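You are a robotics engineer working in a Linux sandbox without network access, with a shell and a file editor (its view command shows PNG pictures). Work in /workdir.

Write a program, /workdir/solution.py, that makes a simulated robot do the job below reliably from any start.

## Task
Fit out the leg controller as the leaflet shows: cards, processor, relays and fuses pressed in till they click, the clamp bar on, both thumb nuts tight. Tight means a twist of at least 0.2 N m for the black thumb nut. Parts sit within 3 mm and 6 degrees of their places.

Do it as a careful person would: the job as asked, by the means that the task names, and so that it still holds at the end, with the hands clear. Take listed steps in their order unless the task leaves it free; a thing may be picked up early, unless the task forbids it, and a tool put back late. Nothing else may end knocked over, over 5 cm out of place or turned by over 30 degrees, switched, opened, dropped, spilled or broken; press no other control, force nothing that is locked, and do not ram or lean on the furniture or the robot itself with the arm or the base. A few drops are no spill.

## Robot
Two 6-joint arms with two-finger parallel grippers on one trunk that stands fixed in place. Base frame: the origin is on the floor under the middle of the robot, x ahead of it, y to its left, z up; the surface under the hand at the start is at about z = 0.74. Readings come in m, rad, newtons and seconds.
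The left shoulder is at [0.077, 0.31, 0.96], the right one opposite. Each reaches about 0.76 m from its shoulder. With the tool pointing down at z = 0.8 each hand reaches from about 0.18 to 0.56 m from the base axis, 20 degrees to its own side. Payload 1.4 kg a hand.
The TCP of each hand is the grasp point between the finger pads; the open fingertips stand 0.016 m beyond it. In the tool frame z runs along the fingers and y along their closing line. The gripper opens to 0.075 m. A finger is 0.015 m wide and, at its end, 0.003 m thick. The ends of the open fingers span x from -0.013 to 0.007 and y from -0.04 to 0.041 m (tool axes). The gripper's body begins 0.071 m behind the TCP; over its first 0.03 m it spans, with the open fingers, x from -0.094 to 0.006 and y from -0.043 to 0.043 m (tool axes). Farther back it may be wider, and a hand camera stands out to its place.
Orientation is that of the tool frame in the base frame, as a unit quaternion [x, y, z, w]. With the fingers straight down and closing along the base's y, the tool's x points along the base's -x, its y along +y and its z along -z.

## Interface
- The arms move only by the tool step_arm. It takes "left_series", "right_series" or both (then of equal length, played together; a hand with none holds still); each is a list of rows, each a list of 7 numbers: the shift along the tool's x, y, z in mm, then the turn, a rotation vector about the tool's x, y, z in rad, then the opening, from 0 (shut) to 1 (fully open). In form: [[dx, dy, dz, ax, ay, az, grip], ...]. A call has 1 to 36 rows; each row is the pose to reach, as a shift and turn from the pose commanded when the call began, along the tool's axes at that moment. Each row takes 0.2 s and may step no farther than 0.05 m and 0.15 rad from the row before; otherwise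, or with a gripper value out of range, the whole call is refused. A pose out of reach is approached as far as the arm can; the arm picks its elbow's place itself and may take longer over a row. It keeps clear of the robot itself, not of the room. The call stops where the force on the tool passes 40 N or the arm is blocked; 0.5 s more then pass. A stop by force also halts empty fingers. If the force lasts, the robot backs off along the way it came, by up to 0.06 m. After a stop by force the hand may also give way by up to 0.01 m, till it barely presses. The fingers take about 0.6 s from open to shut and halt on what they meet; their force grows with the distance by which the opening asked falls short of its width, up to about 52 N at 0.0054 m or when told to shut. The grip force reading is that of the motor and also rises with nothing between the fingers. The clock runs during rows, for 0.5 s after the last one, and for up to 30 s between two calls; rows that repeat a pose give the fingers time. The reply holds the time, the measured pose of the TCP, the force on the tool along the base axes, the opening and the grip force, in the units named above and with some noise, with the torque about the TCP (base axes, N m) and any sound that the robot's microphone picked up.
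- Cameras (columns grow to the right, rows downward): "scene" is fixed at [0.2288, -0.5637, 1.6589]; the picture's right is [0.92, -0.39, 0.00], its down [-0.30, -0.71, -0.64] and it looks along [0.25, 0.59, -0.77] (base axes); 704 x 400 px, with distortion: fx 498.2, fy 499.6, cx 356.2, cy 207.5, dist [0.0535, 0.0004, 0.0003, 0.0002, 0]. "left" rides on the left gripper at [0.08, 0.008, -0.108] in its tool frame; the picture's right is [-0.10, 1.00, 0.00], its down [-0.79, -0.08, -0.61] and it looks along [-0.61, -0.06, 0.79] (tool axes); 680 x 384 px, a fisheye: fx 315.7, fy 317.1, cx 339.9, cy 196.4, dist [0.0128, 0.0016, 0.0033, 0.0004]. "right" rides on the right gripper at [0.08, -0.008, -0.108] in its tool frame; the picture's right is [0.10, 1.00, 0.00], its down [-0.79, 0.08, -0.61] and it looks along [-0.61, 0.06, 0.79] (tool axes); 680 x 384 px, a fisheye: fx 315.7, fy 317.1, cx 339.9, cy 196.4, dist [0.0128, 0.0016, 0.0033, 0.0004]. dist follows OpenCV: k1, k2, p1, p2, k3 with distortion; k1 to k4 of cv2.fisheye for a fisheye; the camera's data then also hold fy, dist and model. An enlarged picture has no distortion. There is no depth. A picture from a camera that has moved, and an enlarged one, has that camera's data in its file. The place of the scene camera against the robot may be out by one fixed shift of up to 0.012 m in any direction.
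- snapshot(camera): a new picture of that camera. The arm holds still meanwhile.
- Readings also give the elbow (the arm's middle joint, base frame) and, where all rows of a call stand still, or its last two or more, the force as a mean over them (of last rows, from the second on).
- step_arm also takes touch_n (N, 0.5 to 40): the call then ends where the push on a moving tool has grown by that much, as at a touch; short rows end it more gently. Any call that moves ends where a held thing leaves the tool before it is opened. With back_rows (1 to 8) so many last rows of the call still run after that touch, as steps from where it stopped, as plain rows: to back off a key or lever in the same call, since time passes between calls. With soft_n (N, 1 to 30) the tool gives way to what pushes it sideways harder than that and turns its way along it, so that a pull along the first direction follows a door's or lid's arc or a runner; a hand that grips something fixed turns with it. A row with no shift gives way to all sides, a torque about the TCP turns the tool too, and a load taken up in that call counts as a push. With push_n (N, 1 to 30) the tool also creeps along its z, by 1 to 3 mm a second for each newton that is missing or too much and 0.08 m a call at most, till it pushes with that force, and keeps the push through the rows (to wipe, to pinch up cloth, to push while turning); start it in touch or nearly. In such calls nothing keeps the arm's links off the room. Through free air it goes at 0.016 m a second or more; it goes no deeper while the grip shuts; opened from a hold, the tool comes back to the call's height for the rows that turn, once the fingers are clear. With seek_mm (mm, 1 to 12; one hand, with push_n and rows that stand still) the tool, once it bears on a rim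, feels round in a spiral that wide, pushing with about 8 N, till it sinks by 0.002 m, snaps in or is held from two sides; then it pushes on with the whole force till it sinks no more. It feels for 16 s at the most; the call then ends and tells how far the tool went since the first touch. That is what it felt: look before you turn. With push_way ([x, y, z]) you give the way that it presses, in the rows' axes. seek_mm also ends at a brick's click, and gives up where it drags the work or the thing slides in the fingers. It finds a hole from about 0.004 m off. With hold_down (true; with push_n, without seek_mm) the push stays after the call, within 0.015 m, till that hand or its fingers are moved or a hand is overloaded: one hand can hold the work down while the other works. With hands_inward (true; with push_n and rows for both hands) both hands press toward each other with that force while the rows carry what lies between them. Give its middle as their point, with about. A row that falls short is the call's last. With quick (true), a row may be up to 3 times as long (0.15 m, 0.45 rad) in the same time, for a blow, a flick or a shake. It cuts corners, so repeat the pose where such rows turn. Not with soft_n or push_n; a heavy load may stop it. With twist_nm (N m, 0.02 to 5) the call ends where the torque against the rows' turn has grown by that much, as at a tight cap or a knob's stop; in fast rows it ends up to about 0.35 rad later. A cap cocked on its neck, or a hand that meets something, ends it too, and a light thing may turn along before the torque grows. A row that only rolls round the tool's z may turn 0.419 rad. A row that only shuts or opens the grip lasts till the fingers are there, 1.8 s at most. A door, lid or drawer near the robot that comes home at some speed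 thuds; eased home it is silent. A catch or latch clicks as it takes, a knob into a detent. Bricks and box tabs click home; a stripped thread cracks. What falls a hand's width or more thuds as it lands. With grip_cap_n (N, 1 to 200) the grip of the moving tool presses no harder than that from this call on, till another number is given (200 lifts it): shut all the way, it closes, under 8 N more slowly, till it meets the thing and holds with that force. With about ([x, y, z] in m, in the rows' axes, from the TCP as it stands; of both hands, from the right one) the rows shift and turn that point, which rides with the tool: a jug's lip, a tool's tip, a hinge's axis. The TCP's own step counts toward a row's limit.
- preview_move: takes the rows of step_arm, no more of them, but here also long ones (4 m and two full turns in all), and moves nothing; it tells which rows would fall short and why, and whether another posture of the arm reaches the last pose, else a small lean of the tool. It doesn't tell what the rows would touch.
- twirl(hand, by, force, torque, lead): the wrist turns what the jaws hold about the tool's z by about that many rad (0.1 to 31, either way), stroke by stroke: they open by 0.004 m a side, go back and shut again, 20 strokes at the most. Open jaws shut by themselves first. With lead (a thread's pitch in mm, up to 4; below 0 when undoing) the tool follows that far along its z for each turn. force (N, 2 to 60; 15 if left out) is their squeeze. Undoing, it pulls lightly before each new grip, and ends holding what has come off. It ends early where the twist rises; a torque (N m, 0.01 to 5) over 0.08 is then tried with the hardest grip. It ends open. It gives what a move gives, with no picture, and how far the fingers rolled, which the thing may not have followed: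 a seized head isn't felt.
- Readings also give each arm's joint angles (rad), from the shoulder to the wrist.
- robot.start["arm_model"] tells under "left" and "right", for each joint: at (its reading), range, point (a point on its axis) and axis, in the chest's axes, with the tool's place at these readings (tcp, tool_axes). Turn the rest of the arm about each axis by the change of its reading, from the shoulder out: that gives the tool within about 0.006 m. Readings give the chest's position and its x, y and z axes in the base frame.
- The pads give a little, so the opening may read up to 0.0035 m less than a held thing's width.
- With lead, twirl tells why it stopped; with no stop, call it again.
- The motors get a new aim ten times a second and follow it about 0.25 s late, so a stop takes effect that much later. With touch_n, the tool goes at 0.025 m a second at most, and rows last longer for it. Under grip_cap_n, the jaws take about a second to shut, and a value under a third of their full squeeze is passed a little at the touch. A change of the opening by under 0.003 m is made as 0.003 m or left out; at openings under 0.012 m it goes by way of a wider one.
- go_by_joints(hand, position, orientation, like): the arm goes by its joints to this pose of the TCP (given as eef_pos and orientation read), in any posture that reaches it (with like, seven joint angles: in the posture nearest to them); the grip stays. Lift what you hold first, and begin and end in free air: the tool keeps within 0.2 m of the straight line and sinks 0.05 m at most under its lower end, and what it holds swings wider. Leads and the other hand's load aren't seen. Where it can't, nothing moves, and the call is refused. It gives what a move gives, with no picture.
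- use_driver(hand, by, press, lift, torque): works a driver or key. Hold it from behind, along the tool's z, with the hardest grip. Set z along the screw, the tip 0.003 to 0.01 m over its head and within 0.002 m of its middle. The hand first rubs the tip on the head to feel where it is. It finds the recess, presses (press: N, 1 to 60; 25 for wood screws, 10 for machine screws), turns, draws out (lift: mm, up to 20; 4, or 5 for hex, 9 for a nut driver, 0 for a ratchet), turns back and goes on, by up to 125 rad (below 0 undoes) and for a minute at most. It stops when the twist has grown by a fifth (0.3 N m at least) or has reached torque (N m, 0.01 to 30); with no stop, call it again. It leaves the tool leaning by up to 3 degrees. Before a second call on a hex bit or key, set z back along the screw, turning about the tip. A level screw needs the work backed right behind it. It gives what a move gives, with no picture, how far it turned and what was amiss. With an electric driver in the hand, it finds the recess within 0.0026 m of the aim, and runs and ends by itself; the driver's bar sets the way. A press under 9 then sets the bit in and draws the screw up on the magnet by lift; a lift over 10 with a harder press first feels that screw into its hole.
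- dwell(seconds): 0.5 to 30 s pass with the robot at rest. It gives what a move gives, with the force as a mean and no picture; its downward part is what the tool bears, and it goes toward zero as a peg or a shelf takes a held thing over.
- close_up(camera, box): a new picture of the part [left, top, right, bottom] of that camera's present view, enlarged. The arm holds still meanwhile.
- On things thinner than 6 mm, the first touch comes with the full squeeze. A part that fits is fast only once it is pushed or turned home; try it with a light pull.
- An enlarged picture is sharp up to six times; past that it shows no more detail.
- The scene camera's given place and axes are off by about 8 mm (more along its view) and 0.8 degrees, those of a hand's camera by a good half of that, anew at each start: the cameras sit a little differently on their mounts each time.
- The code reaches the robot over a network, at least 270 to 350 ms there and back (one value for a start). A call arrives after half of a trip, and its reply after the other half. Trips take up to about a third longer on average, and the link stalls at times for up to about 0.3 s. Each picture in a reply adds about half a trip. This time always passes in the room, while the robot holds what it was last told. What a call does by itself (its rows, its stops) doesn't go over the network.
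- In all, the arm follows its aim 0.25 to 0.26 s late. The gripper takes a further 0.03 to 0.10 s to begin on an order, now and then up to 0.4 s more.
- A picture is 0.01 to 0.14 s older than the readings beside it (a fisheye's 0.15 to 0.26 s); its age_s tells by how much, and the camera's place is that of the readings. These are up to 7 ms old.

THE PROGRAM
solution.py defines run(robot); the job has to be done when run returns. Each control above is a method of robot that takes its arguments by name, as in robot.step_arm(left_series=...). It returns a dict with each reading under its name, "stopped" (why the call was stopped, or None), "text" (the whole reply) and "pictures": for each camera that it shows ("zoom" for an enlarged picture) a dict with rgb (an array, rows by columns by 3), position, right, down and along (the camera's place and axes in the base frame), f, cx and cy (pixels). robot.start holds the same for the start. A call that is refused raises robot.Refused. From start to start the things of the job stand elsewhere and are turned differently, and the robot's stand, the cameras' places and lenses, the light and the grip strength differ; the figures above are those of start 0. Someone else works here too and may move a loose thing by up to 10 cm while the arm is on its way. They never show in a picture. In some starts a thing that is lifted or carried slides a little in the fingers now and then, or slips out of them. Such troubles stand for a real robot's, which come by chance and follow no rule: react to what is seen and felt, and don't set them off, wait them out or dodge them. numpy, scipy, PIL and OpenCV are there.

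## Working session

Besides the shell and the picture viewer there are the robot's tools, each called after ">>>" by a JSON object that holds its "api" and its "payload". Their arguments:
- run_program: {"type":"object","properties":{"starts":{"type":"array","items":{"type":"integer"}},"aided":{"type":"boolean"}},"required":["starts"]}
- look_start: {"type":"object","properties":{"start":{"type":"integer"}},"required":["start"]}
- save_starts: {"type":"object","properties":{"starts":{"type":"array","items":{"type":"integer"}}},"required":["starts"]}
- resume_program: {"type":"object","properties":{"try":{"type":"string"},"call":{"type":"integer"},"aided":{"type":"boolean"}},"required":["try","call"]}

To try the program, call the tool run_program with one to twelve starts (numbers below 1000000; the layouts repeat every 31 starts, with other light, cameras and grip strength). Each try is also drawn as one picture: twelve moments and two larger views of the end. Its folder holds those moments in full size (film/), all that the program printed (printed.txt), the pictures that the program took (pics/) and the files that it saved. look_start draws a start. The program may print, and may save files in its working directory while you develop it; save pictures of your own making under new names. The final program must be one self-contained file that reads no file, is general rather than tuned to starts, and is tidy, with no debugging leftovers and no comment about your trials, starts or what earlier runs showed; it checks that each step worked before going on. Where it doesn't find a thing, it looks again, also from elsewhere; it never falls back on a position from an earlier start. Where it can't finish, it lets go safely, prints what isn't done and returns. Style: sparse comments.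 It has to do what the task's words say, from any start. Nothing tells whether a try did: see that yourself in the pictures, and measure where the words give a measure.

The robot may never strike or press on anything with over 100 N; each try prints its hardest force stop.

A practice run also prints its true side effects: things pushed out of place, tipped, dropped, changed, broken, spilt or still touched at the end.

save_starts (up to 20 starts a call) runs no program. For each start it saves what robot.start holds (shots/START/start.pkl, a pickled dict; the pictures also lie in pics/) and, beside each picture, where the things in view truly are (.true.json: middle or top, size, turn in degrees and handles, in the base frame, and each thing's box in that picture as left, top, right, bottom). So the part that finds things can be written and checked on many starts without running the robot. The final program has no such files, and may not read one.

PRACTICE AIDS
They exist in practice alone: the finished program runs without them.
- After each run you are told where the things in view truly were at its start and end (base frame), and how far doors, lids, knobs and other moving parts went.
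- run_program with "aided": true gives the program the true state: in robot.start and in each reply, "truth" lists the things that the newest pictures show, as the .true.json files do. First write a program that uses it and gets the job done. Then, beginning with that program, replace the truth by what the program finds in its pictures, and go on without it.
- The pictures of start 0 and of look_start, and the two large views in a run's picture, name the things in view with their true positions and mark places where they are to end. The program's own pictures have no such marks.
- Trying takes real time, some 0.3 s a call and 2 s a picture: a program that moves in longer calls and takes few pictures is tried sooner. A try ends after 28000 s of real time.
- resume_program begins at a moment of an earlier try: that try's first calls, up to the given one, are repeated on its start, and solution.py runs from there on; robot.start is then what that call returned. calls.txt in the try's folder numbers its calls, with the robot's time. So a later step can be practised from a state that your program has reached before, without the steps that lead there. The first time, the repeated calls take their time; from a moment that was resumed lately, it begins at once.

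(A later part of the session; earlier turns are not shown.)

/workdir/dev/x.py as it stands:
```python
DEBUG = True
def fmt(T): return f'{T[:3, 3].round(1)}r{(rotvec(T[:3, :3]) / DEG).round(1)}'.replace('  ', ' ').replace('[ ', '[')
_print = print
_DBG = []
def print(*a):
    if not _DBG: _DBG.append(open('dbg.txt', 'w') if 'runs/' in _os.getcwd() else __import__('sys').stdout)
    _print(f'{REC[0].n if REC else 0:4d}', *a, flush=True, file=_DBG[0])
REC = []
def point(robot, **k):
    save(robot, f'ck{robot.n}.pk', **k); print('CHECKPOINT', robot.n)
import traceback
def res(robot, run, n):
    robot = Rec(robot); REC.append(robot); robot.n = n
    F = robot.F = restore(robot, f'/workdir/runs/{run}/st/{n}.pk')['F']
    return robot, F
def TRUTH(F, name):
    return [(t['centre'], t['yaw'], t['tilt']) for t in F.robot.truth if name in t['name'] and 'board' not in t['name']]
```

View /workdir/tmp/a.png

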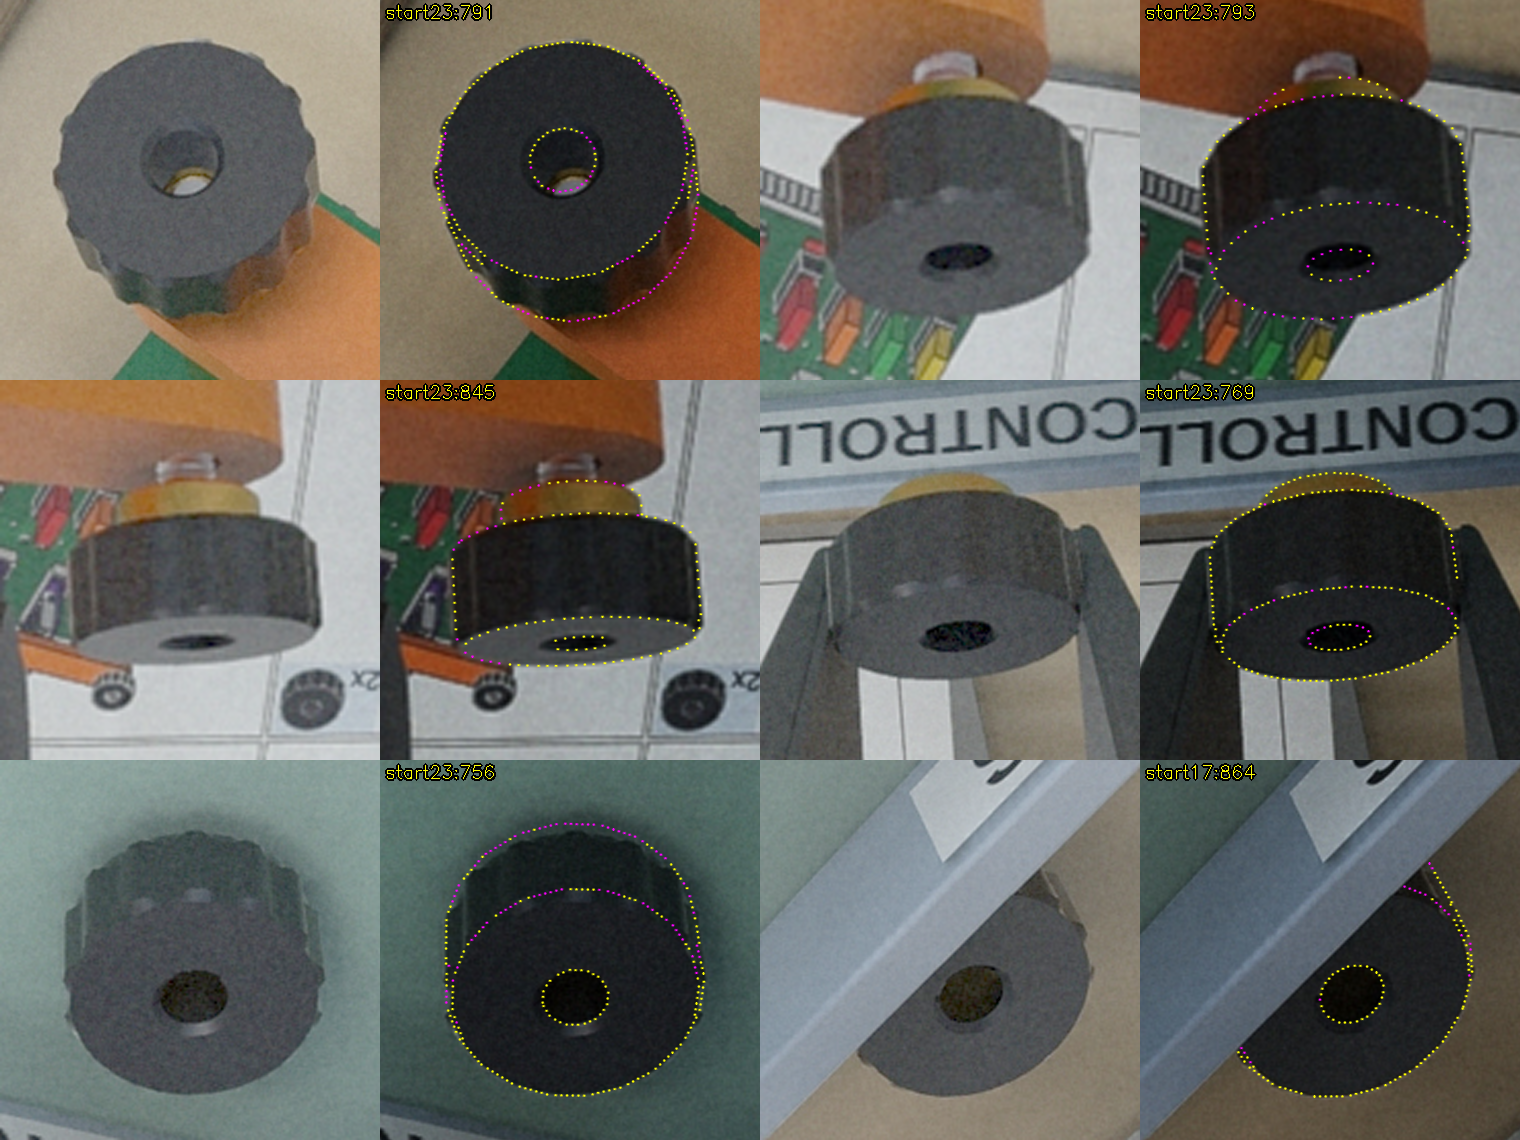

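```bash
cd /workdir && export OMP_NUM_THREADS=1 OPENBLAS_NUM_THREADS=1; cat dev/feas.py; sed -n '/^class Model/,/def wire/p' src/20_model.py; grep -n -E 'plan yellow|TROUBLE' runs/043_start20/dbg.txt | head -20 | cut -c1-160
```

```text
from dev.off import *
import json,pickle
class A0(Arm):
    def __init__(s,hand): s.hand=hand; s.estimate=Estimate(); s.slack=0
arms=[A0(h) for h in HANDS]
for k in KINDS:
    t=time.time(); g=grasps_of(k); print(k.name,len(g),len(np.unique(g.sort)),np.bincount(g.sort//48000),round(time.time()-t,1))
for s in range(31):
    T=json.load(open(f'shots/{s}/pics/000_scene.true.json')); T=T if isinstance(T,list) else T['things']
    c=[t for t in T if 'chassis' in t['name']]
    if not c: print(s,'none'); continue
    c=c[0]; C=pose(rot(EZ*c['yaw']*DEG),[c['centre'][0]*1000,c['centre'][1]*1000,TABLE]); things=[(CHASSIS,C)]; out=[]; t=time.time()
    for k in KINDS:
        for seat in k.seats:
            H=Heights(things); g=grasps_of(k); r=[]
            for a in arms:
                cost=seat_costs(a,H,k,C@seat,g); i=np.unravel_index(cost.argmin(),cost.shape)
                r.append((cost[i],math.acos(np.clip(-(C@seat@k.symmetries[i[0]]@g.T[i[1]])[2,2],-1,1))/DEG))
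            out.append('/'.join('-' if not np.isfinite(x[0]) else f'{x[0]:.0f}' for x in r)+f'@{min(r)[1]:.0f}')
            things.append((k.model,C@seat))
    print(s,C[:2,3].round(),c['yaw'],' '.join(out),round(time.time()-t))
class Model:
    def __init__(self, solids):
        self.solids = solids
        first_vert = np.cumsum([0] + [len(s.verts) for s in solids])
        self.first_face = np.cumsum([0] + [len(s.normals) for s in solids])[:-1]
        self.verts = np.vstack([s.verts for s in solids])
        self.normals = np.vstack([s.normals for s in solids])
        self.offsets = np.concatenate([s.offsets for s in solids])
        self.cores = np.concatenate([s.offsets - s.soft for s in solids])
        self.edges = np.vstack([s.edges + [v, v, f, f]
                                for s, v, f in zip(solids, first_vert, self.first_face)])
        self.sharp = np.concatenate([s.sharp for s in solids])
        self.owner = np.concatenate([np.full(len(s.edges), i) for i, s in enumerate(solids)])
        self.material = np.array([s.material for s in solids])
        self.soft = np.array([s.soft for s in solids])
        self.weight = np.array([s.weight for s in solids])
        self.low = np.array([s.verts.min(0) - s.soft for s in solids])
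        self.high = np.array([s.verts.max(0) + s.soft for s in solids])
        self.odd = [i for i, s in enumerate(solids)
                    if len(s.normals) != 6 or np.abs(s.normals).max(1).min() < 0.99999]
        self.centre = (self.low.min(0) + self.high.max(0)) / 2
        self.radius = norm(self.high.max(0) - self.centre)

    def cast(self, origin, rays):
        """Depth and solid index of the first hit of each ray (inf and -1 for a miss)."""
        depth, index = np.full(len(rays), np.inf), np.full(len(rays), -1)
        to = self.centre - origin
        near = np.flatnonzero(to @ to - (rays @ to) ** 2 / (rays * rays).sum(1) < self.radius ** 2)
        if not len(near):
            return depth, index
        d = rays[near]
        over = (1 / np.where(np.abs(d) < 1e-9, 1e-9, d)).astype(np.float32)
        enter, leave = np.float32(0), np.float32(1e9)
        for k in range(3):
            a = over[:, k, None] * (self.low[:, k] - origin[k]).astype(np.float32)
            b = over[:, k, None] * (self.high[:, k] - origin[k]).astype(np.float32)
            enter, leave = np.maximum(enter, np.minimum(a, b)), np.minimum(leave, np.maximum(a, b))
        enter[enter > leave] = np.inf
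        for i in self.odd:
            some = np.flatnonzero(enter[:, i] < np.inf)
            if len(some):
                s = self.solids[i]
                slope = d[some] @ s.normals.T + 1e-12
                t = (s.offsets - s.normals @ origin) / slope
                first = np.where(slope < 0, t, 0).max(1)
                enter[some, i] = np.where(first <= np.where(slope > 0, t, 1e9).min(1), first, np.inf)
        best = enter.argmin(1)
        depth[near] = enter[np.arange(len(near)), best]
        index[near] = np.where(depth[near] < np.inf, best, -1)
        return depth, index

    def glancing(self, origin, rays, depth, index):
        """Which of these hits meet their face so flatly that it may mirror the room."""
        flat = np.zeros(len(rays), bool)
        for i in np.unique(index[index >= 0]):
            some, s = np.flatnonzero(index == i), self.solids[i]
            face = ((origin + rays[some] * depth[some, None]) @ s.normals.T - s.offsets).argmax(1)
            flat[some] = (s.normals[face] * unit(rays[some])).sum(1) > -0.48
        return flat

    def distance(self, pts):
        """A lower bound of the distance from each point to the model; negative inside."""
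        flat = np.float32(pts.reshape(-1, 3).T)
        nearest = np.full(flat.shape[1], np.inf, np.float32)
        for s in self.solids:
            np.minimum(nearest, (np.float32(s.normals) @ flat - np.float32(s.offsets[:, None])).max(0), out=nearest)
        return nearest.reshape(pts.shape[:-1])

    @functools.lru_cache(None)
    def wire(self, pitch):
283: 566 TROUBLE Trouble the green fuse does not show as expected 
290: 576 TROUBLE Trouble the green fuse does not show as expected 
297: 586 TROUBLE Trouble the green fuse does not show as expected 
304: 596 TROUBLE Trouble the green fuse does not show as expected 
336: 670   plan yellow fuse 20.1 ('right', '[-14.5  0.  9.7]r[0. 75. 0.]', 28.8, '[572.9 -200.7 770.1]r[78.4 144.4 -12.5]')
348: 689 TROUBLE Trouble the yellow fuse does not show as expected 
355: 699 TROUBLE Trouble the yellow fuse does not show as expected 
362: 709 TROUBLE Trouble the yellow fuse does not show as expected 
369: 719 TROUBLE Trouble the yellow fuse does not show as expected 
372: 738   plan yellow fuse inf None
382: 755   plan yellow fuse inf None
391: 773   plan yellow fuse inf None
392: 773 TROUBLE Trouble the yellow fuse cannot be gripped 
394: 779   plan yellow fuse inf None
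405: 797   plan yellow fuse inf None
415: 816   plan yellow fuse inf None
416: 816 TROUBLE Trouble the yellow fuse cannot be gripped 
418: 822   plan yellow fuse inf None
427: 839   plan yellow fuse inf None
437: 857   plan yellow fuse inf None
```

```bash
cd /workdir; ls; wc -l src/*; cat build.py; cat dev/ed.py
```

```text
build.py
dev
mont.py
old
pics
runs
shots
sol.py
solution.py
src
start0
tmp
   163 src/10_geom.py
   141 src/20_model.py
   133 src/25_things.py
    70 src/27_kinds.py
   289 src/30_vision.py
   144 src/35_search.py
   356 src/40_arm.py
   158 src/45_space.py
   285 src/50_world.py
   334 src/55_grasps.py
   167 src/60_moves.py
   239 src/65_hands.py
   359 src/70_job.py
     8 src/80_run.py
  2846 total
import sys,glob
def build(main=None,out='solution.py',only=None):
    s=''
    for f in sorted(glob.glob('/workdir/src/*.py')):
        s+=open(f).read().rstrip('\n')+'\n\n\n'
    s=s.rstrip('\n')+'\n'
    open('/workdir/sol.py','w').write(s)
    if main:
        s+='\n\n'+open('/workdir/dev/rec.py').read()+'\n\n'+open('/workdir/dev/x.py').read()+'\n\n'+open(main).read()
    if out: open('/workdir/'+out,'w').write(s)
if __name__=='__main__':
    a=sys.argv[1] if len(sys.argv)>1 else 'lib'
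    if a=='lib': build(None,None)
    elif a=='final': build()
    else: build(a)
def sub(f,a,b):
    f='/workdir/src/'+f+('' if f.endswith('.py') else '.py') if '/' not in f else f
    s=open(f).read(); assert s.count(a)==1,(f,a,s.count(a)); open(f,'w').write(s.replace(a,b))
def between_(f,a,b,new):
    f='/workdir/src/'+f+('' if f.endswith('.py') else '.py') if '/' not in f else f
    s=open(f).read(); assert s.count(a)==1,(f,a,s.count(a)); i=s.index(a); j=len(s) if b is None else s.index(b,i+1)
    open(f,'w').write(s[:i]+new+s[j:])
```

```bash
cd /workdir; cat src/55_grasps*; cat src/60_moves*
```

```text
# ---------------------------------------------------------------- grasps, and the way from hand to hand

HANDOVER_COST = 3.0
RELEASE = 4.0    # how far each finger opens to let go
EYE = (80.0, 0.0, -108.0)
NUT_WIDTH, PITCH, STROKE_STEP = 25.4, 1.0, 0.115
FREE_TWIST, NUT_TWIST = 0.13, 0.36    # N m, the wrist's friction included
LEANS = np.array([rot(EZ * turn) @ rot(EY * lean) @ rot(EX * side) @ DOWN for turn in np.arange(24) * 15 * DEG
                  for lean in np.arange(-45, 46, 7.5) * DEG for side in np.arange(-4, 5) * 0.22])


class Grasps:
    """Poses of the tool in a part's frame; alike ones are of the same `sort`."""

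    def __init__(self, T, width, cost, lever, sort):
        self.T, self.width, self.cost, self.lever, self.sort = T, width, cost, lever, sort

    def __len__(self):
        return len(self.cost)

    def __getitem__(self, i):
        return Grasps(self.T[i], self.width[i], self.cost[i], self.lever[i], self.sort[i])

    def costing(self, cost):
        return Grasps(self.T, self.width, cost, self.lever, self.sort)

    @staticmethod
    def joined(sets):
        return Grasps(*[np.concatenate([getattr(g, a) for g in sets]) for a in ('T', 'width', 'cost', 'lever', 'sort')])

    def under(self, symmetries):
        return Grasps.joined([Grasps(S @ self.T, self.width, self.cost, self.lever, self.sort * 32 + k)
                              for k, S in enumerate(symmetries)])

    def varied(self, count):
        """The cheapest grasp of each sort, cheapest first."""
        order = np.argsort(self.cost, kind='stable')[:np.isfinite(self.cost).sum()]
        return self[order[np.sort(np.unique(self.sort[order], return_index=True)[1])[:count]]]


def face_grasps(kind, number, axis, ranges, cost):
    low, high = np.array(ranges, float).T
    middle, width, across = (low + high) / 2, high[axis] - low[axis], np.eye(3)[axis]
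    lines = [np.linspace(a, b, min(int((b - a) / 1.5), 60) + 1) if k != axis and b - a > 2 else [(a + b) / 2]
             for k, (a, b) in enumerate(ranges)]
    face = np.array(list(itertools.product(*lines))) - middle
    pitch = max(3.0, (high - low).max() / 16)
    wire, sets = kind.model.wire(2.5), []
    for k, side in itertools.product(range(24), (1, -1)):
        R = frame(rot(across * k * 15 * DEG) @ np.roll(across, 1), side * across)
        x, _, z = (face @ R).T
        reach = x.max() // pitch + 2
        spots = np.array([(a, 0, z.min() + depth - TIP_Z) for a in np.arange(-reach, reach + 1) * pitch
                          for depth in (5, 6.2, 7.4, 8.6, 10, 12, 14, 17, 20, 24, 28) if depth < np.ptp(z) + 8])
        x, z = x - spots[:, :1], z - spots[:, 2:]
        touched = (z < TIP_Z - 1.2) & (z > -12) & (x < FINGER_EDGE - 1.2) & (x > swept_edge(z) + 1.6)
        share = touched / (touched.sum(1, keepdims=True) + 1e-9)
        centre = share @ face
        size = np.sqrt(np.maximum(share @ (face * face).sum(1) - (centre * centre).sum(1), 0))
        finger, body = hand_distance(((wire - middle) @ R)[None] - spots[:, None], width)
        i = np.flatnonzero((size > 1.9) & (finger.min(1) > -0.75) & (body.min(1) > 8))
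        for spare in (1.5, 5.5):
            poses = poses_of(np.tile(R, (len(i), 1, 1)), middle + spots[i] @ R.T)
            i = i[kind.model.distance(hand_at(poses, width + 2 * spare, FINGER_POINTS)).min(1, initial=9) > 0.9]
        lever = np.linalg.norm((centre[i] + middle - kind.model.centre * EZ)[:, :2] * (1 - across[:2]), axis=1)
        costs = cost + 3 * np.maximum(1 - size[i] / 5, 0) + 0.6 * np.linalg.norm(centre[i], axis=1) / kind.model.radius
        place = np.round(centre[i] @ R / (2 * pitch)) @ [1, 0, 40] + 400
        sets.append(Grasps(poses_of(np.tile(R, (len(i), 1, 1)), middle + spots[i] @ R.T), np.full(len(i), width),
                           costs, lever, ((number * 24 + k) * 2 + (side > 0)) * 1000 + place.astype(int)))
    return Grasps.joined(sets)


@functools.lru_cache(None)
def grasps_of(kind):
    return Grasps.joined([face_grasps(kind, number, *face) for number, face in enumerate(kind.faces)])


def alike(poses, others):
    """Which poses are nearly the same as one of the others."""
    return ((np.einsum('nij,kij->nk', poses[:, :3, :3], others[:, :3, :3]) > 2.85) &
            (np.linalg.norm(poses[:, None, :3, 3] - others[:, :3, 3], axis=2) < 12)).any(1)


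def posture_costs(arm, poses, ways=()):
    """What it costs the arm to reach each pose and to leave it by the given shifts; inf where it cannot."""
    q, margin = arm.joints(poses)
    stretched = np.interp(q[:, 2], [0.57, 0.7, 0.85, 1.05], [7, 2.5, 0.7, 0])
    for way in ways:
        margin = np.minimum(margin, arm.joints(poses_of(poses[:, :3, :3], poses[:, :3, 3] + way))[1] + 0.04)
    return np.where(margin > 0.06, 8 * np.maximum(0.25 - margin, 0) + stretched, np.inf)


def way_up(poses):
    """The steepest direction that lies between the fingers."""
    y = poses[..., :3, 1]
    return unit(EZ - y * y[..., 2:] - 0.01 * poses[..., :3, 2])


def pick_costs(arm, heights, poses, widths):
    """What it costs to shut the fingers at each pose, and how far each finger should stand off beforehand."""
    ways = way_up(poses)
    cost = posture_costs(arm, poses, [45 * ways, 45 * EZ]) + 3 * poses[:, 2, 1] ** 2 + 0.4 * (1 + poses[:, 2, 2])
    i = np.flatnonzero(np.isfinite(cost) & (poses[:, 2, 2] < 0.05) & (ways[:, 2] > 0.5))
    i = i[heights.above(hand_at(poses[i], widths[i] + 4, TIP_POINTS)).min(1) > 0.4]
    cost[i] += heights.crowding(poses[i], widths[i] + 8)
    i = i[np.isfinite(cost[i])]
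    play, stand_off = np.full(len(poses), -1.0), np.zeros(len(poses))
    for spare in (2.0, 3.0, 4.0, 5.5):
        room = np.minimum(heights.room(poses[i], widths[i] + 2 * spare) + 0.3, spare - 0.5)
        better = i[room > play[i]]
        play[better], stand_off[better] = room[room > play[i]], spare
        i = i[(room >= spare - 0.5)]
    i = np.flatnonzero(play > 0)
    aslant = i[ways[i, 2] < 0.98]
    for back in (6, 14, 28):
        raised = poses_of(poses[aslant, :3, :3], poses[aslant, :3, 3] + back * ways[aslant])
        play[aslant[heights.room(raised, widths[aslant] + 2 * stand_off[aslant]) < 0]] = -1
    cost[i] += 0.6 * np.maximum(1.5 - heights.above(hand_at(poses[i], widths[i] + 2 * stand_off[i],
                                                             FINGER_POINTS)).min(1), 0)
    return np.where(play > 0, cost + np.interp(play, [0.3, 1.3, 2.4, 3.5, 5], [5, 2.2, 0.9, 0.3, 0]), np.inf), stand_off


def blindness(grasps):
    """What it costs to hold the bar so that neither hole shows between the camera and the fingers."""
    x, _, z = spread(np.linalg.inv(grasps), [(x, 0, BAR_HEIGHT / 2) for x, _ in POSTS]).T
    return np.interp(np.arctan2(80 - x, z + 108) / DEG, [4, 8, 26, 32], [2.5, 0, 0, 2.5]).min(0)


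def lean_costs(poses):
    lean = 1 + poses[:, 2, 2]
    return 3 * lean + 12 * lean ** 2


def view_costs(heights, poses, target):
    """What it costs that the camera has a flat or hidden view of a point from each tool pose."""
    eyes = spread(poses, [EYE])[:, 0]
    return np.interp(unit(eyes - target)[:, 2], [0.14, 0.39, 0.6], [3, 0.5, 0]) + 1.2 * ~heights.in_sight(eyes, target)


def seat_costs(arm, heights, kind, seat, grasps, slack=0.0):
    """What it costs to set a part on a seat with each grasp, for each way round that it fits.

    With `slack`, the fingers need only take the part to that far above its seat.
    """
    seat = shifted(seat, slack * EZ)
    poses = (seat @ kind.symmetries[:, None] @ grasps.T).reshape(-1, 4, 4)
    widths = np.tile(grasps.width, len(kind.symmetries))
    cost = np.full(len(poses), np.inf)
    i = np.flatnonzero(poses[:, 2, 2] < 0.05)
    cost[i] = posture_costs(arm, poses[i], [EZ * (kind.travel + 25), 35 * way_up(poses[i])]) + lean_costs(poses[i])
    cost[i[heights.above(hand_at(poses[i], widths[i], TIP_POINTS)).min(1, initial=0) < 0]] = np.inf
    i = np.flatnonzero(np.isfinite(cost))
    cost[i] += heights.crowding(poses[i], widths[i] + 2 * RELEASE)
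    play = np.minimum(heights.room(poses[i], widths[i] + 2 * RELEASE) + 1, heights.room(poses[i], widths[i]))
    over = heights.above(hand_at(poses[i], widths[i], FINGER_POINTS)).min(1, initial=np.inf)
    cost[i] += np.where((play > 0) & (over > 1.5), np.interp(play, [1, 2, 3, 5], [2.5, 1, 0.4, 0]), np.inf)
    cost[i] += np.interp(over, [1.5, 3, 5], [1.2, 0.4, 0])
    if kind is BARS:
        cost += np.tile(blindness(grasps.T), len(kind.symmetries))
    else:
        landed = (kind.travel + 6) * EZ
        cost[i] += view_costs(heights, poses_of(poses[i, :3, :3], poses[i, :3, 3] + landed), seat[:3, 3] + landed)
    return cost.reshape(len(kind.symmetries), -1) + grasps.cost + grasps.lever * kind.fussiness


def fingertip_poses(arm, heights, point, shift=np.zeros(3)):
    """The ways to press down on a point with the shut fingers, and to shift it: (the tool's poses, their costs)."""
    tips = np.c_[[0.35, 0] - [5.85, 3] * np.clip(8 * LEANS[:, 2, :2], -1, 1), np.full(len(LEANS), TIP_Z)]
    poses = poses_of(LEANS, point - np.einsum('nij,nj->ni', LEANS, tips))
    wrists = spread(poses, [-TCP_IN_WRIST - [0, 0, WRIST]])[:, 0]
    cost = lean_costs(poses) + np.linalg.norm((wrists - point)[:, :2], axis=1) / 60
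    cost += posture_costs(arm, poses, [35 * EZ, shift, shift + 35 * EZ])
    shares = np.linspace(0, 1, int(norm(shift) / 10) + 1)
    for share in shares:
        i = np.flatnonzero(np.isfinite(cost))
        there = poses_of(LEANS[i], poses[i, :3, 3] + share * shift)
        clear = heights.above(hand_at(there, 0, FINGER_POINTS), 2).min(1) > 2
        cost[i] += np.where(clear, heights.crowding(there, 0) / len(shares), np.inf)
    return poses[np.isfinite(cost)], cost[np.isfinite(cost)]


def fingertip_pose(arms, heights, point, shift=np.zeros(3)):
    """The best of those ways: (arm, the tool's pose)."""
    options = [(cost, arm, T) for arm in arms for T, cost in zip(*fingertip_poses(arm, heights, point, shift))]
    return min(options, key=lambda option: option[0], default=(np.inf, None, None))[1:]


def free_shifts(arms, heights, part):
    """The shifts by which a part can slide, first those that leave it easiest to grip."""
    wire, grasps, options = apply(part.T, part.model.wire(2.0)), grasps_of(part.kind), []
    for k in range(16):
        steps = np.arange(0, 91, 3)[:, None] * rot(EZ * k * math.pi / 8)[:, 0]
        caught = (heights.above(wire + steps[:, None]) < -1.5).sum(1)
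        for i in range(5, len(steps), 5):
            if caught[:i].max() <= caught[0] and not caught[i]:
                poses = heights.settled(part.model, shifted(part.T, steps[i])) @ grasps.T
                costs = np.min([pick_costs(arm, heights, poses, grasps.width)[0] for arm in arms], axis=0)
                options.append((np.minimum(np.sort(costs + grasps.cost)[:20], 15).mean() + 0.02 * norm(steps[i]), steps[i]))
    DEBUG and print('    shifts', [(round(c, 1), s[:2].round()) for c, s in sorted(options, key=lambda option: option[0])[:4]])
    return [shift for _, shift in sorted(options, key=lambda option: option[0])]


def nut_strokes(arms, heights, seat):
    """The best way to turn a nut on its seat: (arm, the tool's poses along one clockwise stroke)."""
    turns = np.array([pose(rot(-EZ * k * STROKE_STEP)) for k in range(2 * round(2 * math.pi / STROKE_STEP))])
    options = []
    for arm, lean in itertools.product(arms, np.arange(-60, 61, 7.5) * DEG):
        R = rot(EY * lean) @ DOWN
        height = 6 + 5.5 * math.cos(lean) + 5.85 * abs(math.sin(lean))
        poses = seat @ turns @ pose(R, height * EZ - R @ [0.35, 0, TIP_Z - 5.5])
        cost = posture_costs(arm, poses, [8 * EZ, 35 * EZ]) + heights.crowding(poses, NUT_WIDTH + 12)
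        cost[heights.above(hand_at(poses, NUT_WIDTH + 12, FINGER_POINTS)).min(1) < 4] = np.inf
        for n in range(5, 22):
            each = np.lib.stride_tricks.sliding_window_view(cost, n).max(1)
            i = int(each.argmin())
            options.append((each[i] + 4 / ((n - 2) * STROKE_STEP) + 3 * lean ** 2, arm, poses[i:i + n]))
    cost, arm, poses = min(options, key=lambda option: option[0])
    if np.isinf(cost):
        raise Trouble('a thumb nut cannot be reached')
    return arm, poses


def handover_costs(grasp, takers):
    """What it costs to take a part, with each of several grasps, from a hand that holds it so."""
    play = hands_apart(grasp.T, grasp.width, takers.T, takers.width, RELEASE)
    return np.where(play > 1.5, HANDOVER_COST + np.interp(play, [1.5, 3, 6], [3, 1, 0]), np.inf)


TURNS = Rotation.random(500, random_state=1).as_matrix()
MEETING_PLACES = np.array(list(itertools.product((340, 400, 460), (-90, 0, 90), (860, 930))), float)


def meeting(giver, taker, heights, held, taken):
    """The pose of a part at which one hand can take it from the other, and what that costs."""
    def costs(poses):
        cost = 0.008 * np.abs(poses[:, 2, 3] - TABLE - 115)
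        for arm, grasp in ((giver, held), (taker, taken)):
            tool = poses @ grasp.T
            cost += posture_costs(arm, tool, [-55 * tool[:, :3, 2]]) + 0.5 * np.maximum(tool[:, 2, 2], 0)
        for i in np.argsort(cost)[:min(40, np.isfinite(cost).sum())]:
            tools = np.array([backed(poses[i] @ g.T, d) for g in (held, taken) for d in (0, 55)])
            pts = hand_at(tools, 50, HAND_POINTS)
            links = [arm_links(arm.hand, arm.joints_at(T)[0]) for arm, T in ((giver, tools[0]), (taker, tools[2]))]
            if heights.above(pts, 14).min() > 35 and pts[..., 0].min() > 200 and \
                    np.linalg.norm(links[0][:, None] - links[1], axis=2).min() > 130:
                return poses[i], cost[i]
        return None, np.inf

    T, cost = costs(poses_of(np.repeat(TURNS, len(MEETING_PLACES), 0), np.tile(MEETING_PLACES, (len(TURNS), 1))))
    jitter = np.random.default_rng(0).normal(size=(400, 6))
    for scale in (1.0, 0.5) * (T is not None):
        near = poses_of(Rotation.from_rotvec(jitter[:, :3] * 0.2 * scale).as_matrix() @ T[:3, :3],
                        T[:3, 3] + jitter[:, 3:] * 20 * scale)
        T, cost = min((T, cost), costs(near), key=lambda option: option[1])
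    return T, max(cost, 0)


class Route:
    """The cheapest ways to get a part of one kind onto one of the given seats."""

    def __init__(self, arms, heights, kind, seats, failed=()):
        self.arms, self.heights, self.kind, self.seats, self.failed = arms, heights, kind, seats, failed
        self.grasps = grasps_of(kind)
        self.direct = {arm: self.seat_costs(arm, self.grasps).min((0, 1)) + self.shunning(arm, self.grasps)
                       for arm in arms}
        self.ends = {}

    def shunning(self, arm, grasps):
        """What it costs that grasps are like those with which this arm has failed."""
        cost = np.zeros(len(grasps))
        for hand, T in self.failed:
            cost += 2.0 * (hand == arm.hand) * alike(grasps.T, self.kind.symmetries @ T)
        return cost

    def other(self, arm):
        return self.arms[1 - self.arms.index(arm)]

    def seat_costs(self, arm, grasps, slack=0.0):
        return np.array([seat_costs(arm, self.heights, self.kind, seat, grasps, slack) for seat in self.seats])

    def all_round(self, grasps, count):
        grasps = grasps.varied(count)
        return grasps.under(self.kind.symmetries).varied(2 * count) if self.kind.round else grasps

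    def takers(self, arm, handovers):
        """Grasps of this arm with what it costs to finish from each, with so many more handovers."""
        if (arm, handovers) not in self.ends:
            if handovers == 0:
                ends = self.all_round(self.grasps.costing(self.direct[arm]), 260)
            else:
                onward = self.takers(self.other(arm), handovers - 1)[:120]
                ends = self.all_round(self.grasps, 500)
                ends = ends[np.random.default_rng(0).permutation(len(ends))[:150]]
                cost = [(handover_costs(ends[i], onward) + onward.cost).min(initial=np.inf) for i in range(len(ends))]
                ends = ends.costing(ends.cost + cost + 1 + self.shunning(arm, ends)).varied(150)
            self.ends[arm, handovers] = ends
        return self.ends[arm, handovers]

    def handover(self, giver, holds, bound):
        """The cheapest of these holds to be handed on, if under `bound`: (cost, hold, the taker's grasp, where)."""
        best, taker = (bound, None, None, None), self.other(giver)
        for more in range(3):
            if not len(holds) or holds.cost[0] + (HANDOVER_COST + 1) * (more + 1) > best[0]:
                break
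            takers, pairs = self.takers(taker, more), []
            limit = best[0]
            for i in range(len(holds)):
                some = np.flatnonzero(holds.cost[i] + HANDOVER_COST + takers.cost < limit)
                costs = holds.cost[i] + handover_costs(holds[i], takers[some]) + takers.cost[some]
                pairs += [(costs[j], i, some[j]) for j in np.argsort(costs)[:8] if costs[j] < limit]
                limit = min(limit, costs.min(initial=np.inf) + 3)
            for cost, i, j in sorted(pairs)[:25]:
                if cost + 0.5 < best[0]:
                    T, extra = meeting(giver, taker, self.heights, holds[i], takers[j])
                    if cost + extra < best[0]:
                        best = cost + extra, holds[i], takers[j], T
        return best

    def start(self, part, heights, shunned=()):
        """The cheapest way to pick the part up: (cost, arm, grasp)."""
        grasps = self.grasps.under(self.kind.symmetries) if self.kind.round else self.grasps
        poses, options, picks = part.pose @ grasps.T, [(np.inf, None, None)], {}
        for arm in self.arms:
            cost = pick_costs(arm, heights, poses, grasps.width)[0]
            for tried in shunned:
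                cost += 1.5 * alike(poses, tried[None])
            total = cost + np.resize(self.direct[arm], len(cost))
            options.append((total.min(), arm, grasps[total.argmin()]))
            picks[arm] = grasps.costing(cost + grasps.cost).varied(120)
        for arm in self.arms:
            cost, hold, _, _ = self.handover(arm, picks[arm], min(option[0] for option in options))
            if hold is not None:
                options.append((cost, arm, hold))
        return min(options, key=lambda option: option[0])
# ---------------------------------------------------------------- getting about, and looking round

PARKED = {hand: ik(hand, pose(DOWN, [270, SIDE[hand] * 450, 980]))[0] for hand in HANDS}
UNKNOWN = Model([box((350, 800), (-600, 600), (TABLE, TABLE + STUD_TOP), 'mat')])
SURVEY = [(500, 30), (430, 110), (610, 110), (610, 300), (430, 300), (430, 490), (610, 490)]


class Scout:
    def __init__(self, robot):
        self.robot, self.world = robot, World()
        self.arms = [Arm(robot, hand, self.world.estimate) for hand in HANDS]
        self.failed = {kind: [] for kind in KINDS}
        self.random = np.random.default_rng(0)
        self.surveyed, self.trouble = False, None

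    def other(self, arm):
        return self.arms[1 - self.arms.index(arm)]

    def release(self, arm):
        part, arm.part = arm.part, None
        if part:
            part.T, part.arm = part.pose, None

    def lose(self, part, how):
        if part.arm:
            self.release(part.arm)
        self.world.parts.remove(part)
        raise Lost(f'the {part.kind.name} {how}', part.centre)

    def heights(self, *without):
        things = self.world.things([*without, *(arm.part for arm in self.arms)])
        return Heights(things if self.world.parts else things + [(UNKNOWN, np.eye(4))])

    def cloud(self, arm, poses):
        """Points on the hand and on its load, at each tool pose."""
        pts = hand_at(poses, max(arm.gap, arm.opening), HAND_POINTS)
        return np.concatenate([pts, spread(poses @ arm.part.held, arm.part.model.wire(8.0))], 1) if arm.part else pts

    def apart(self, arm, poses):
        """How far the hand and its load are from the other hand and its load, at each tool pose."""
        other = self.other(arm)
        theirs = spread(np.linalg.inv(poses), self.cloud(other, other.pose[None])[0])
        mine = apply(inv(other.pose), self.cloud(arm, poses))
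        return np.min([d.min(1) for d in hand_distance(mine, other.gap) + hand_distance(theirs, arm.gap)], axis=0)

    def clearances(self, arm, heights, way):
        """How far the hand and its load stay from everything, along a way through joint readings."""
        qs = np.vstack([np.linspace(a, b, int(np.abs(b - a).max() / 0.04) + 2) for a, b in zip(way, way[1:])])
        poses = np.array([arm.pose_at(q) for q in qs])
        pts, other = self.cloud(arm, poses), self.other(arm)
        links = np.array([arm_links(arm.hand, q) for q in qs])[:, :, None] - arm_links(other.hand, other.q)
        free = [np.minimum(heights.above(pts, 14), pts[..., 0] - 90).min(1), self.apart(arm, poses),
                np.linalg.norm(links, axis=3).min((1, 2)) - 100]
        return np.min(free, axis=0), poses[:, :3, 3]

    def travel(self, arm, goal, hold=3):
        """Go to the given joint readings, over and round all that is in the way."""
        heights, start, up = self.heights(), ik(arm.hand, arm.aim)[0], np.array([0, -1.0, 0, 0, 0, 0])
        ways = [[start, goal]]
        for d in (0.12, 0.25, 0.45):
            ways += [[start, (start + goal) / 2 + d * up, goal], [start, start + d * up, goal + d * up, goal]]
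        back = [arm.joints_at(backed(arm.pose_at(q), 60)) for q in (start, goal)]
        (out, _), (back_in, _) = [(q, m) if m > 0 else (end, 0) for (q, m), end in zip(back, (start, goal))]
        for d in (0, 0.25, 0.45):
            ways.append([start, out, out + d * up, back_in + d * up, back_in, goal])
        ways.append([start, out, out + 0.3 * up, PARKED[arm.hand], back_in + 0.3 * up, back_in, goal])
        shortfalls = []
        for way in ways:
            free, path = self.clearances(arm, heights, way)
            need = np.minimum.reduce([np.full(len(free), 22.0)] + [
                free[k] - 2 + 0.2 * np.linalg.norm(path - path[k], axis=1) for k in (0, -1)])
            shortfalls.append((need - free).max())
            if shortfalls[-1] <= 0:
                break
        DEBUG and len(shortfalls) > 1 and print('      way', np.round(shortfalls))
        if min(shortfalls) > 14 or free[-1] < -12:
            raise Trouble(f'the {arm.hand} arm has no free way')
        arm.sweep(ways[int(np.argmin(shortfalls))][1:], hold)

    def go(self, arm, T, hold=3):
        q, margin = arm.joints_at(T)
        if margin < -0.02:
            raise Trouble(f'a place is out of the {arm.hand} arm\'s reach')
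        self.travel(arm, q, hold)

    def park(self, arm):
        if np.abs(arm.q - PARKED[arm.hand]).max() > 0.15:
            self.travel(arm, PARKED[arm.hand], hold=0)

    def look(self, arm, point=None, radius=None):
        view = arm.look(point, radius)
        self.world.take_bearings(view)
        return view

    def view_of(self, point, distance, radius=None, earlier=(), arms=None):
        """Take a picture of a place with the free hand that is best put for it."""
        heights, eyes = self.heights(), [view.T[:3, 3] for view in earlier]
        options = [(*vantage(arm, heights, point, distance, eyes), arm) for arm in arms or self.arms if not arm.part]
        q, _, arm = min(options, key=lambda o: o[1] - 0.005 * SIDE[o[2].hand] * point[1])
        if q is None:
            raise Trouble('a place cannot be looked at')
        self.park(self.other(arm))
        arm.opening = FULL_GAP
        self.travel(arm, q)
        return self.look(arm, point, radius) if radius else self.look(arm)

    def ready(self):
        """Learn where each camera sits, and clear the table."""
        unsure = [arm for arm in self.arms if not arm.calibrate()]
        for arm in self.arms:
            self.park(arm)
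        for arm in unsure:
            for x, y in SURVEY[::-1]:
                self.view_of(np.array([x, SIDE[arm.hand] * y, TABLE]), 320, arms=[arm])
                if arm.calibrate():
                    break
            self.park(arm)

    def survey(self):
        """Look over the whole bench, each time from other places, and note what is found."""
        world, views, wander = self.world, [], 50 * self.surveyed
        self.surveyed = True
        for arm in sorted(self.arms, key=lambda a: -np.abs(a.q - PARKED[a.hand]).max()):
            for k, (x, y) in enumerate(SURVEY):
                point = np.append([x, SIDE[arm.hand] * y] + wander * self.random.uniform(-1, 1, 2), TABLE + 15)
                views.append(self.view_of(point, 320 if k else 370, earlier=views[-1:] * (wander > 0), arms=[arm]))
                for board in (CARD_BOARD, FUSE_BOARD):
                    if arm.settled and board not in world.estimate.found:
                        world.find_mark(board, views[-1])
        if not all(arm.settled for arm in self.arms):
            raise Trouble('the chassis was not found')
        world.estimate.fix(CHASSIS)
        world.review(views)
        if not world.fixtures:
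            world.find_leaflet(views)
        world.refresh(views)
        world.find_parts(views, *BENCH)

    def search_near(self, point, reach):
        views = []
        for x, y in ((-1, 0), (0, 1), (1, 0), (0, -1)):
            views.append(self.view_of(np.append(point[:2] + 0.4 * reach * np.array([x, y]), TABLE + 15),
                                      200 + reach, earlier=views))
        self.world.refresh(views)
        self.world.find_parts(views, point[:2] - reach - 40, point[:2] + reach + 40)

    def inspect(self, part):
        """Look at a loose part closely from several sides, till it is sure how it lies."""
        world, views, kind = self.world, [], part.kind
        centre = part.centre
        while len(views) < 2 or (len(views) < 4 and (found.score < 0.35 or found.doubt > 0.88)):
            views.append(self.view_of(centre, 170 + part.model.radius, 45 + part.model.radius, views))
            if len(views) > 1:
                others = world.things([part], centre, 50 + part.model.radius)
                if kind is BARS:
                    found = world.refine(kind, part.T, views, others, 8)
                    found.doubt = 0
                else:
                    found = world.recognise(kind, centre, views, others, [part.T])
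                DEBUG and print('    inspect', kind.name, round(found.score, 2), round(found.doubt, 2), fmt(found.T), round(kind.turn(found.T, part.T) / DEG), (found.centre - centre).round(1))
                if found.score < 0.1:
                    break
        if found.score < 0.22:
            self.lose(part, 'is not where it was')
        part.T, part.score = found.T, found.score
        world.refresh(views, [part])
        world.find_parts(views, centre[:2] - 70, centre[:2] + 70)
```

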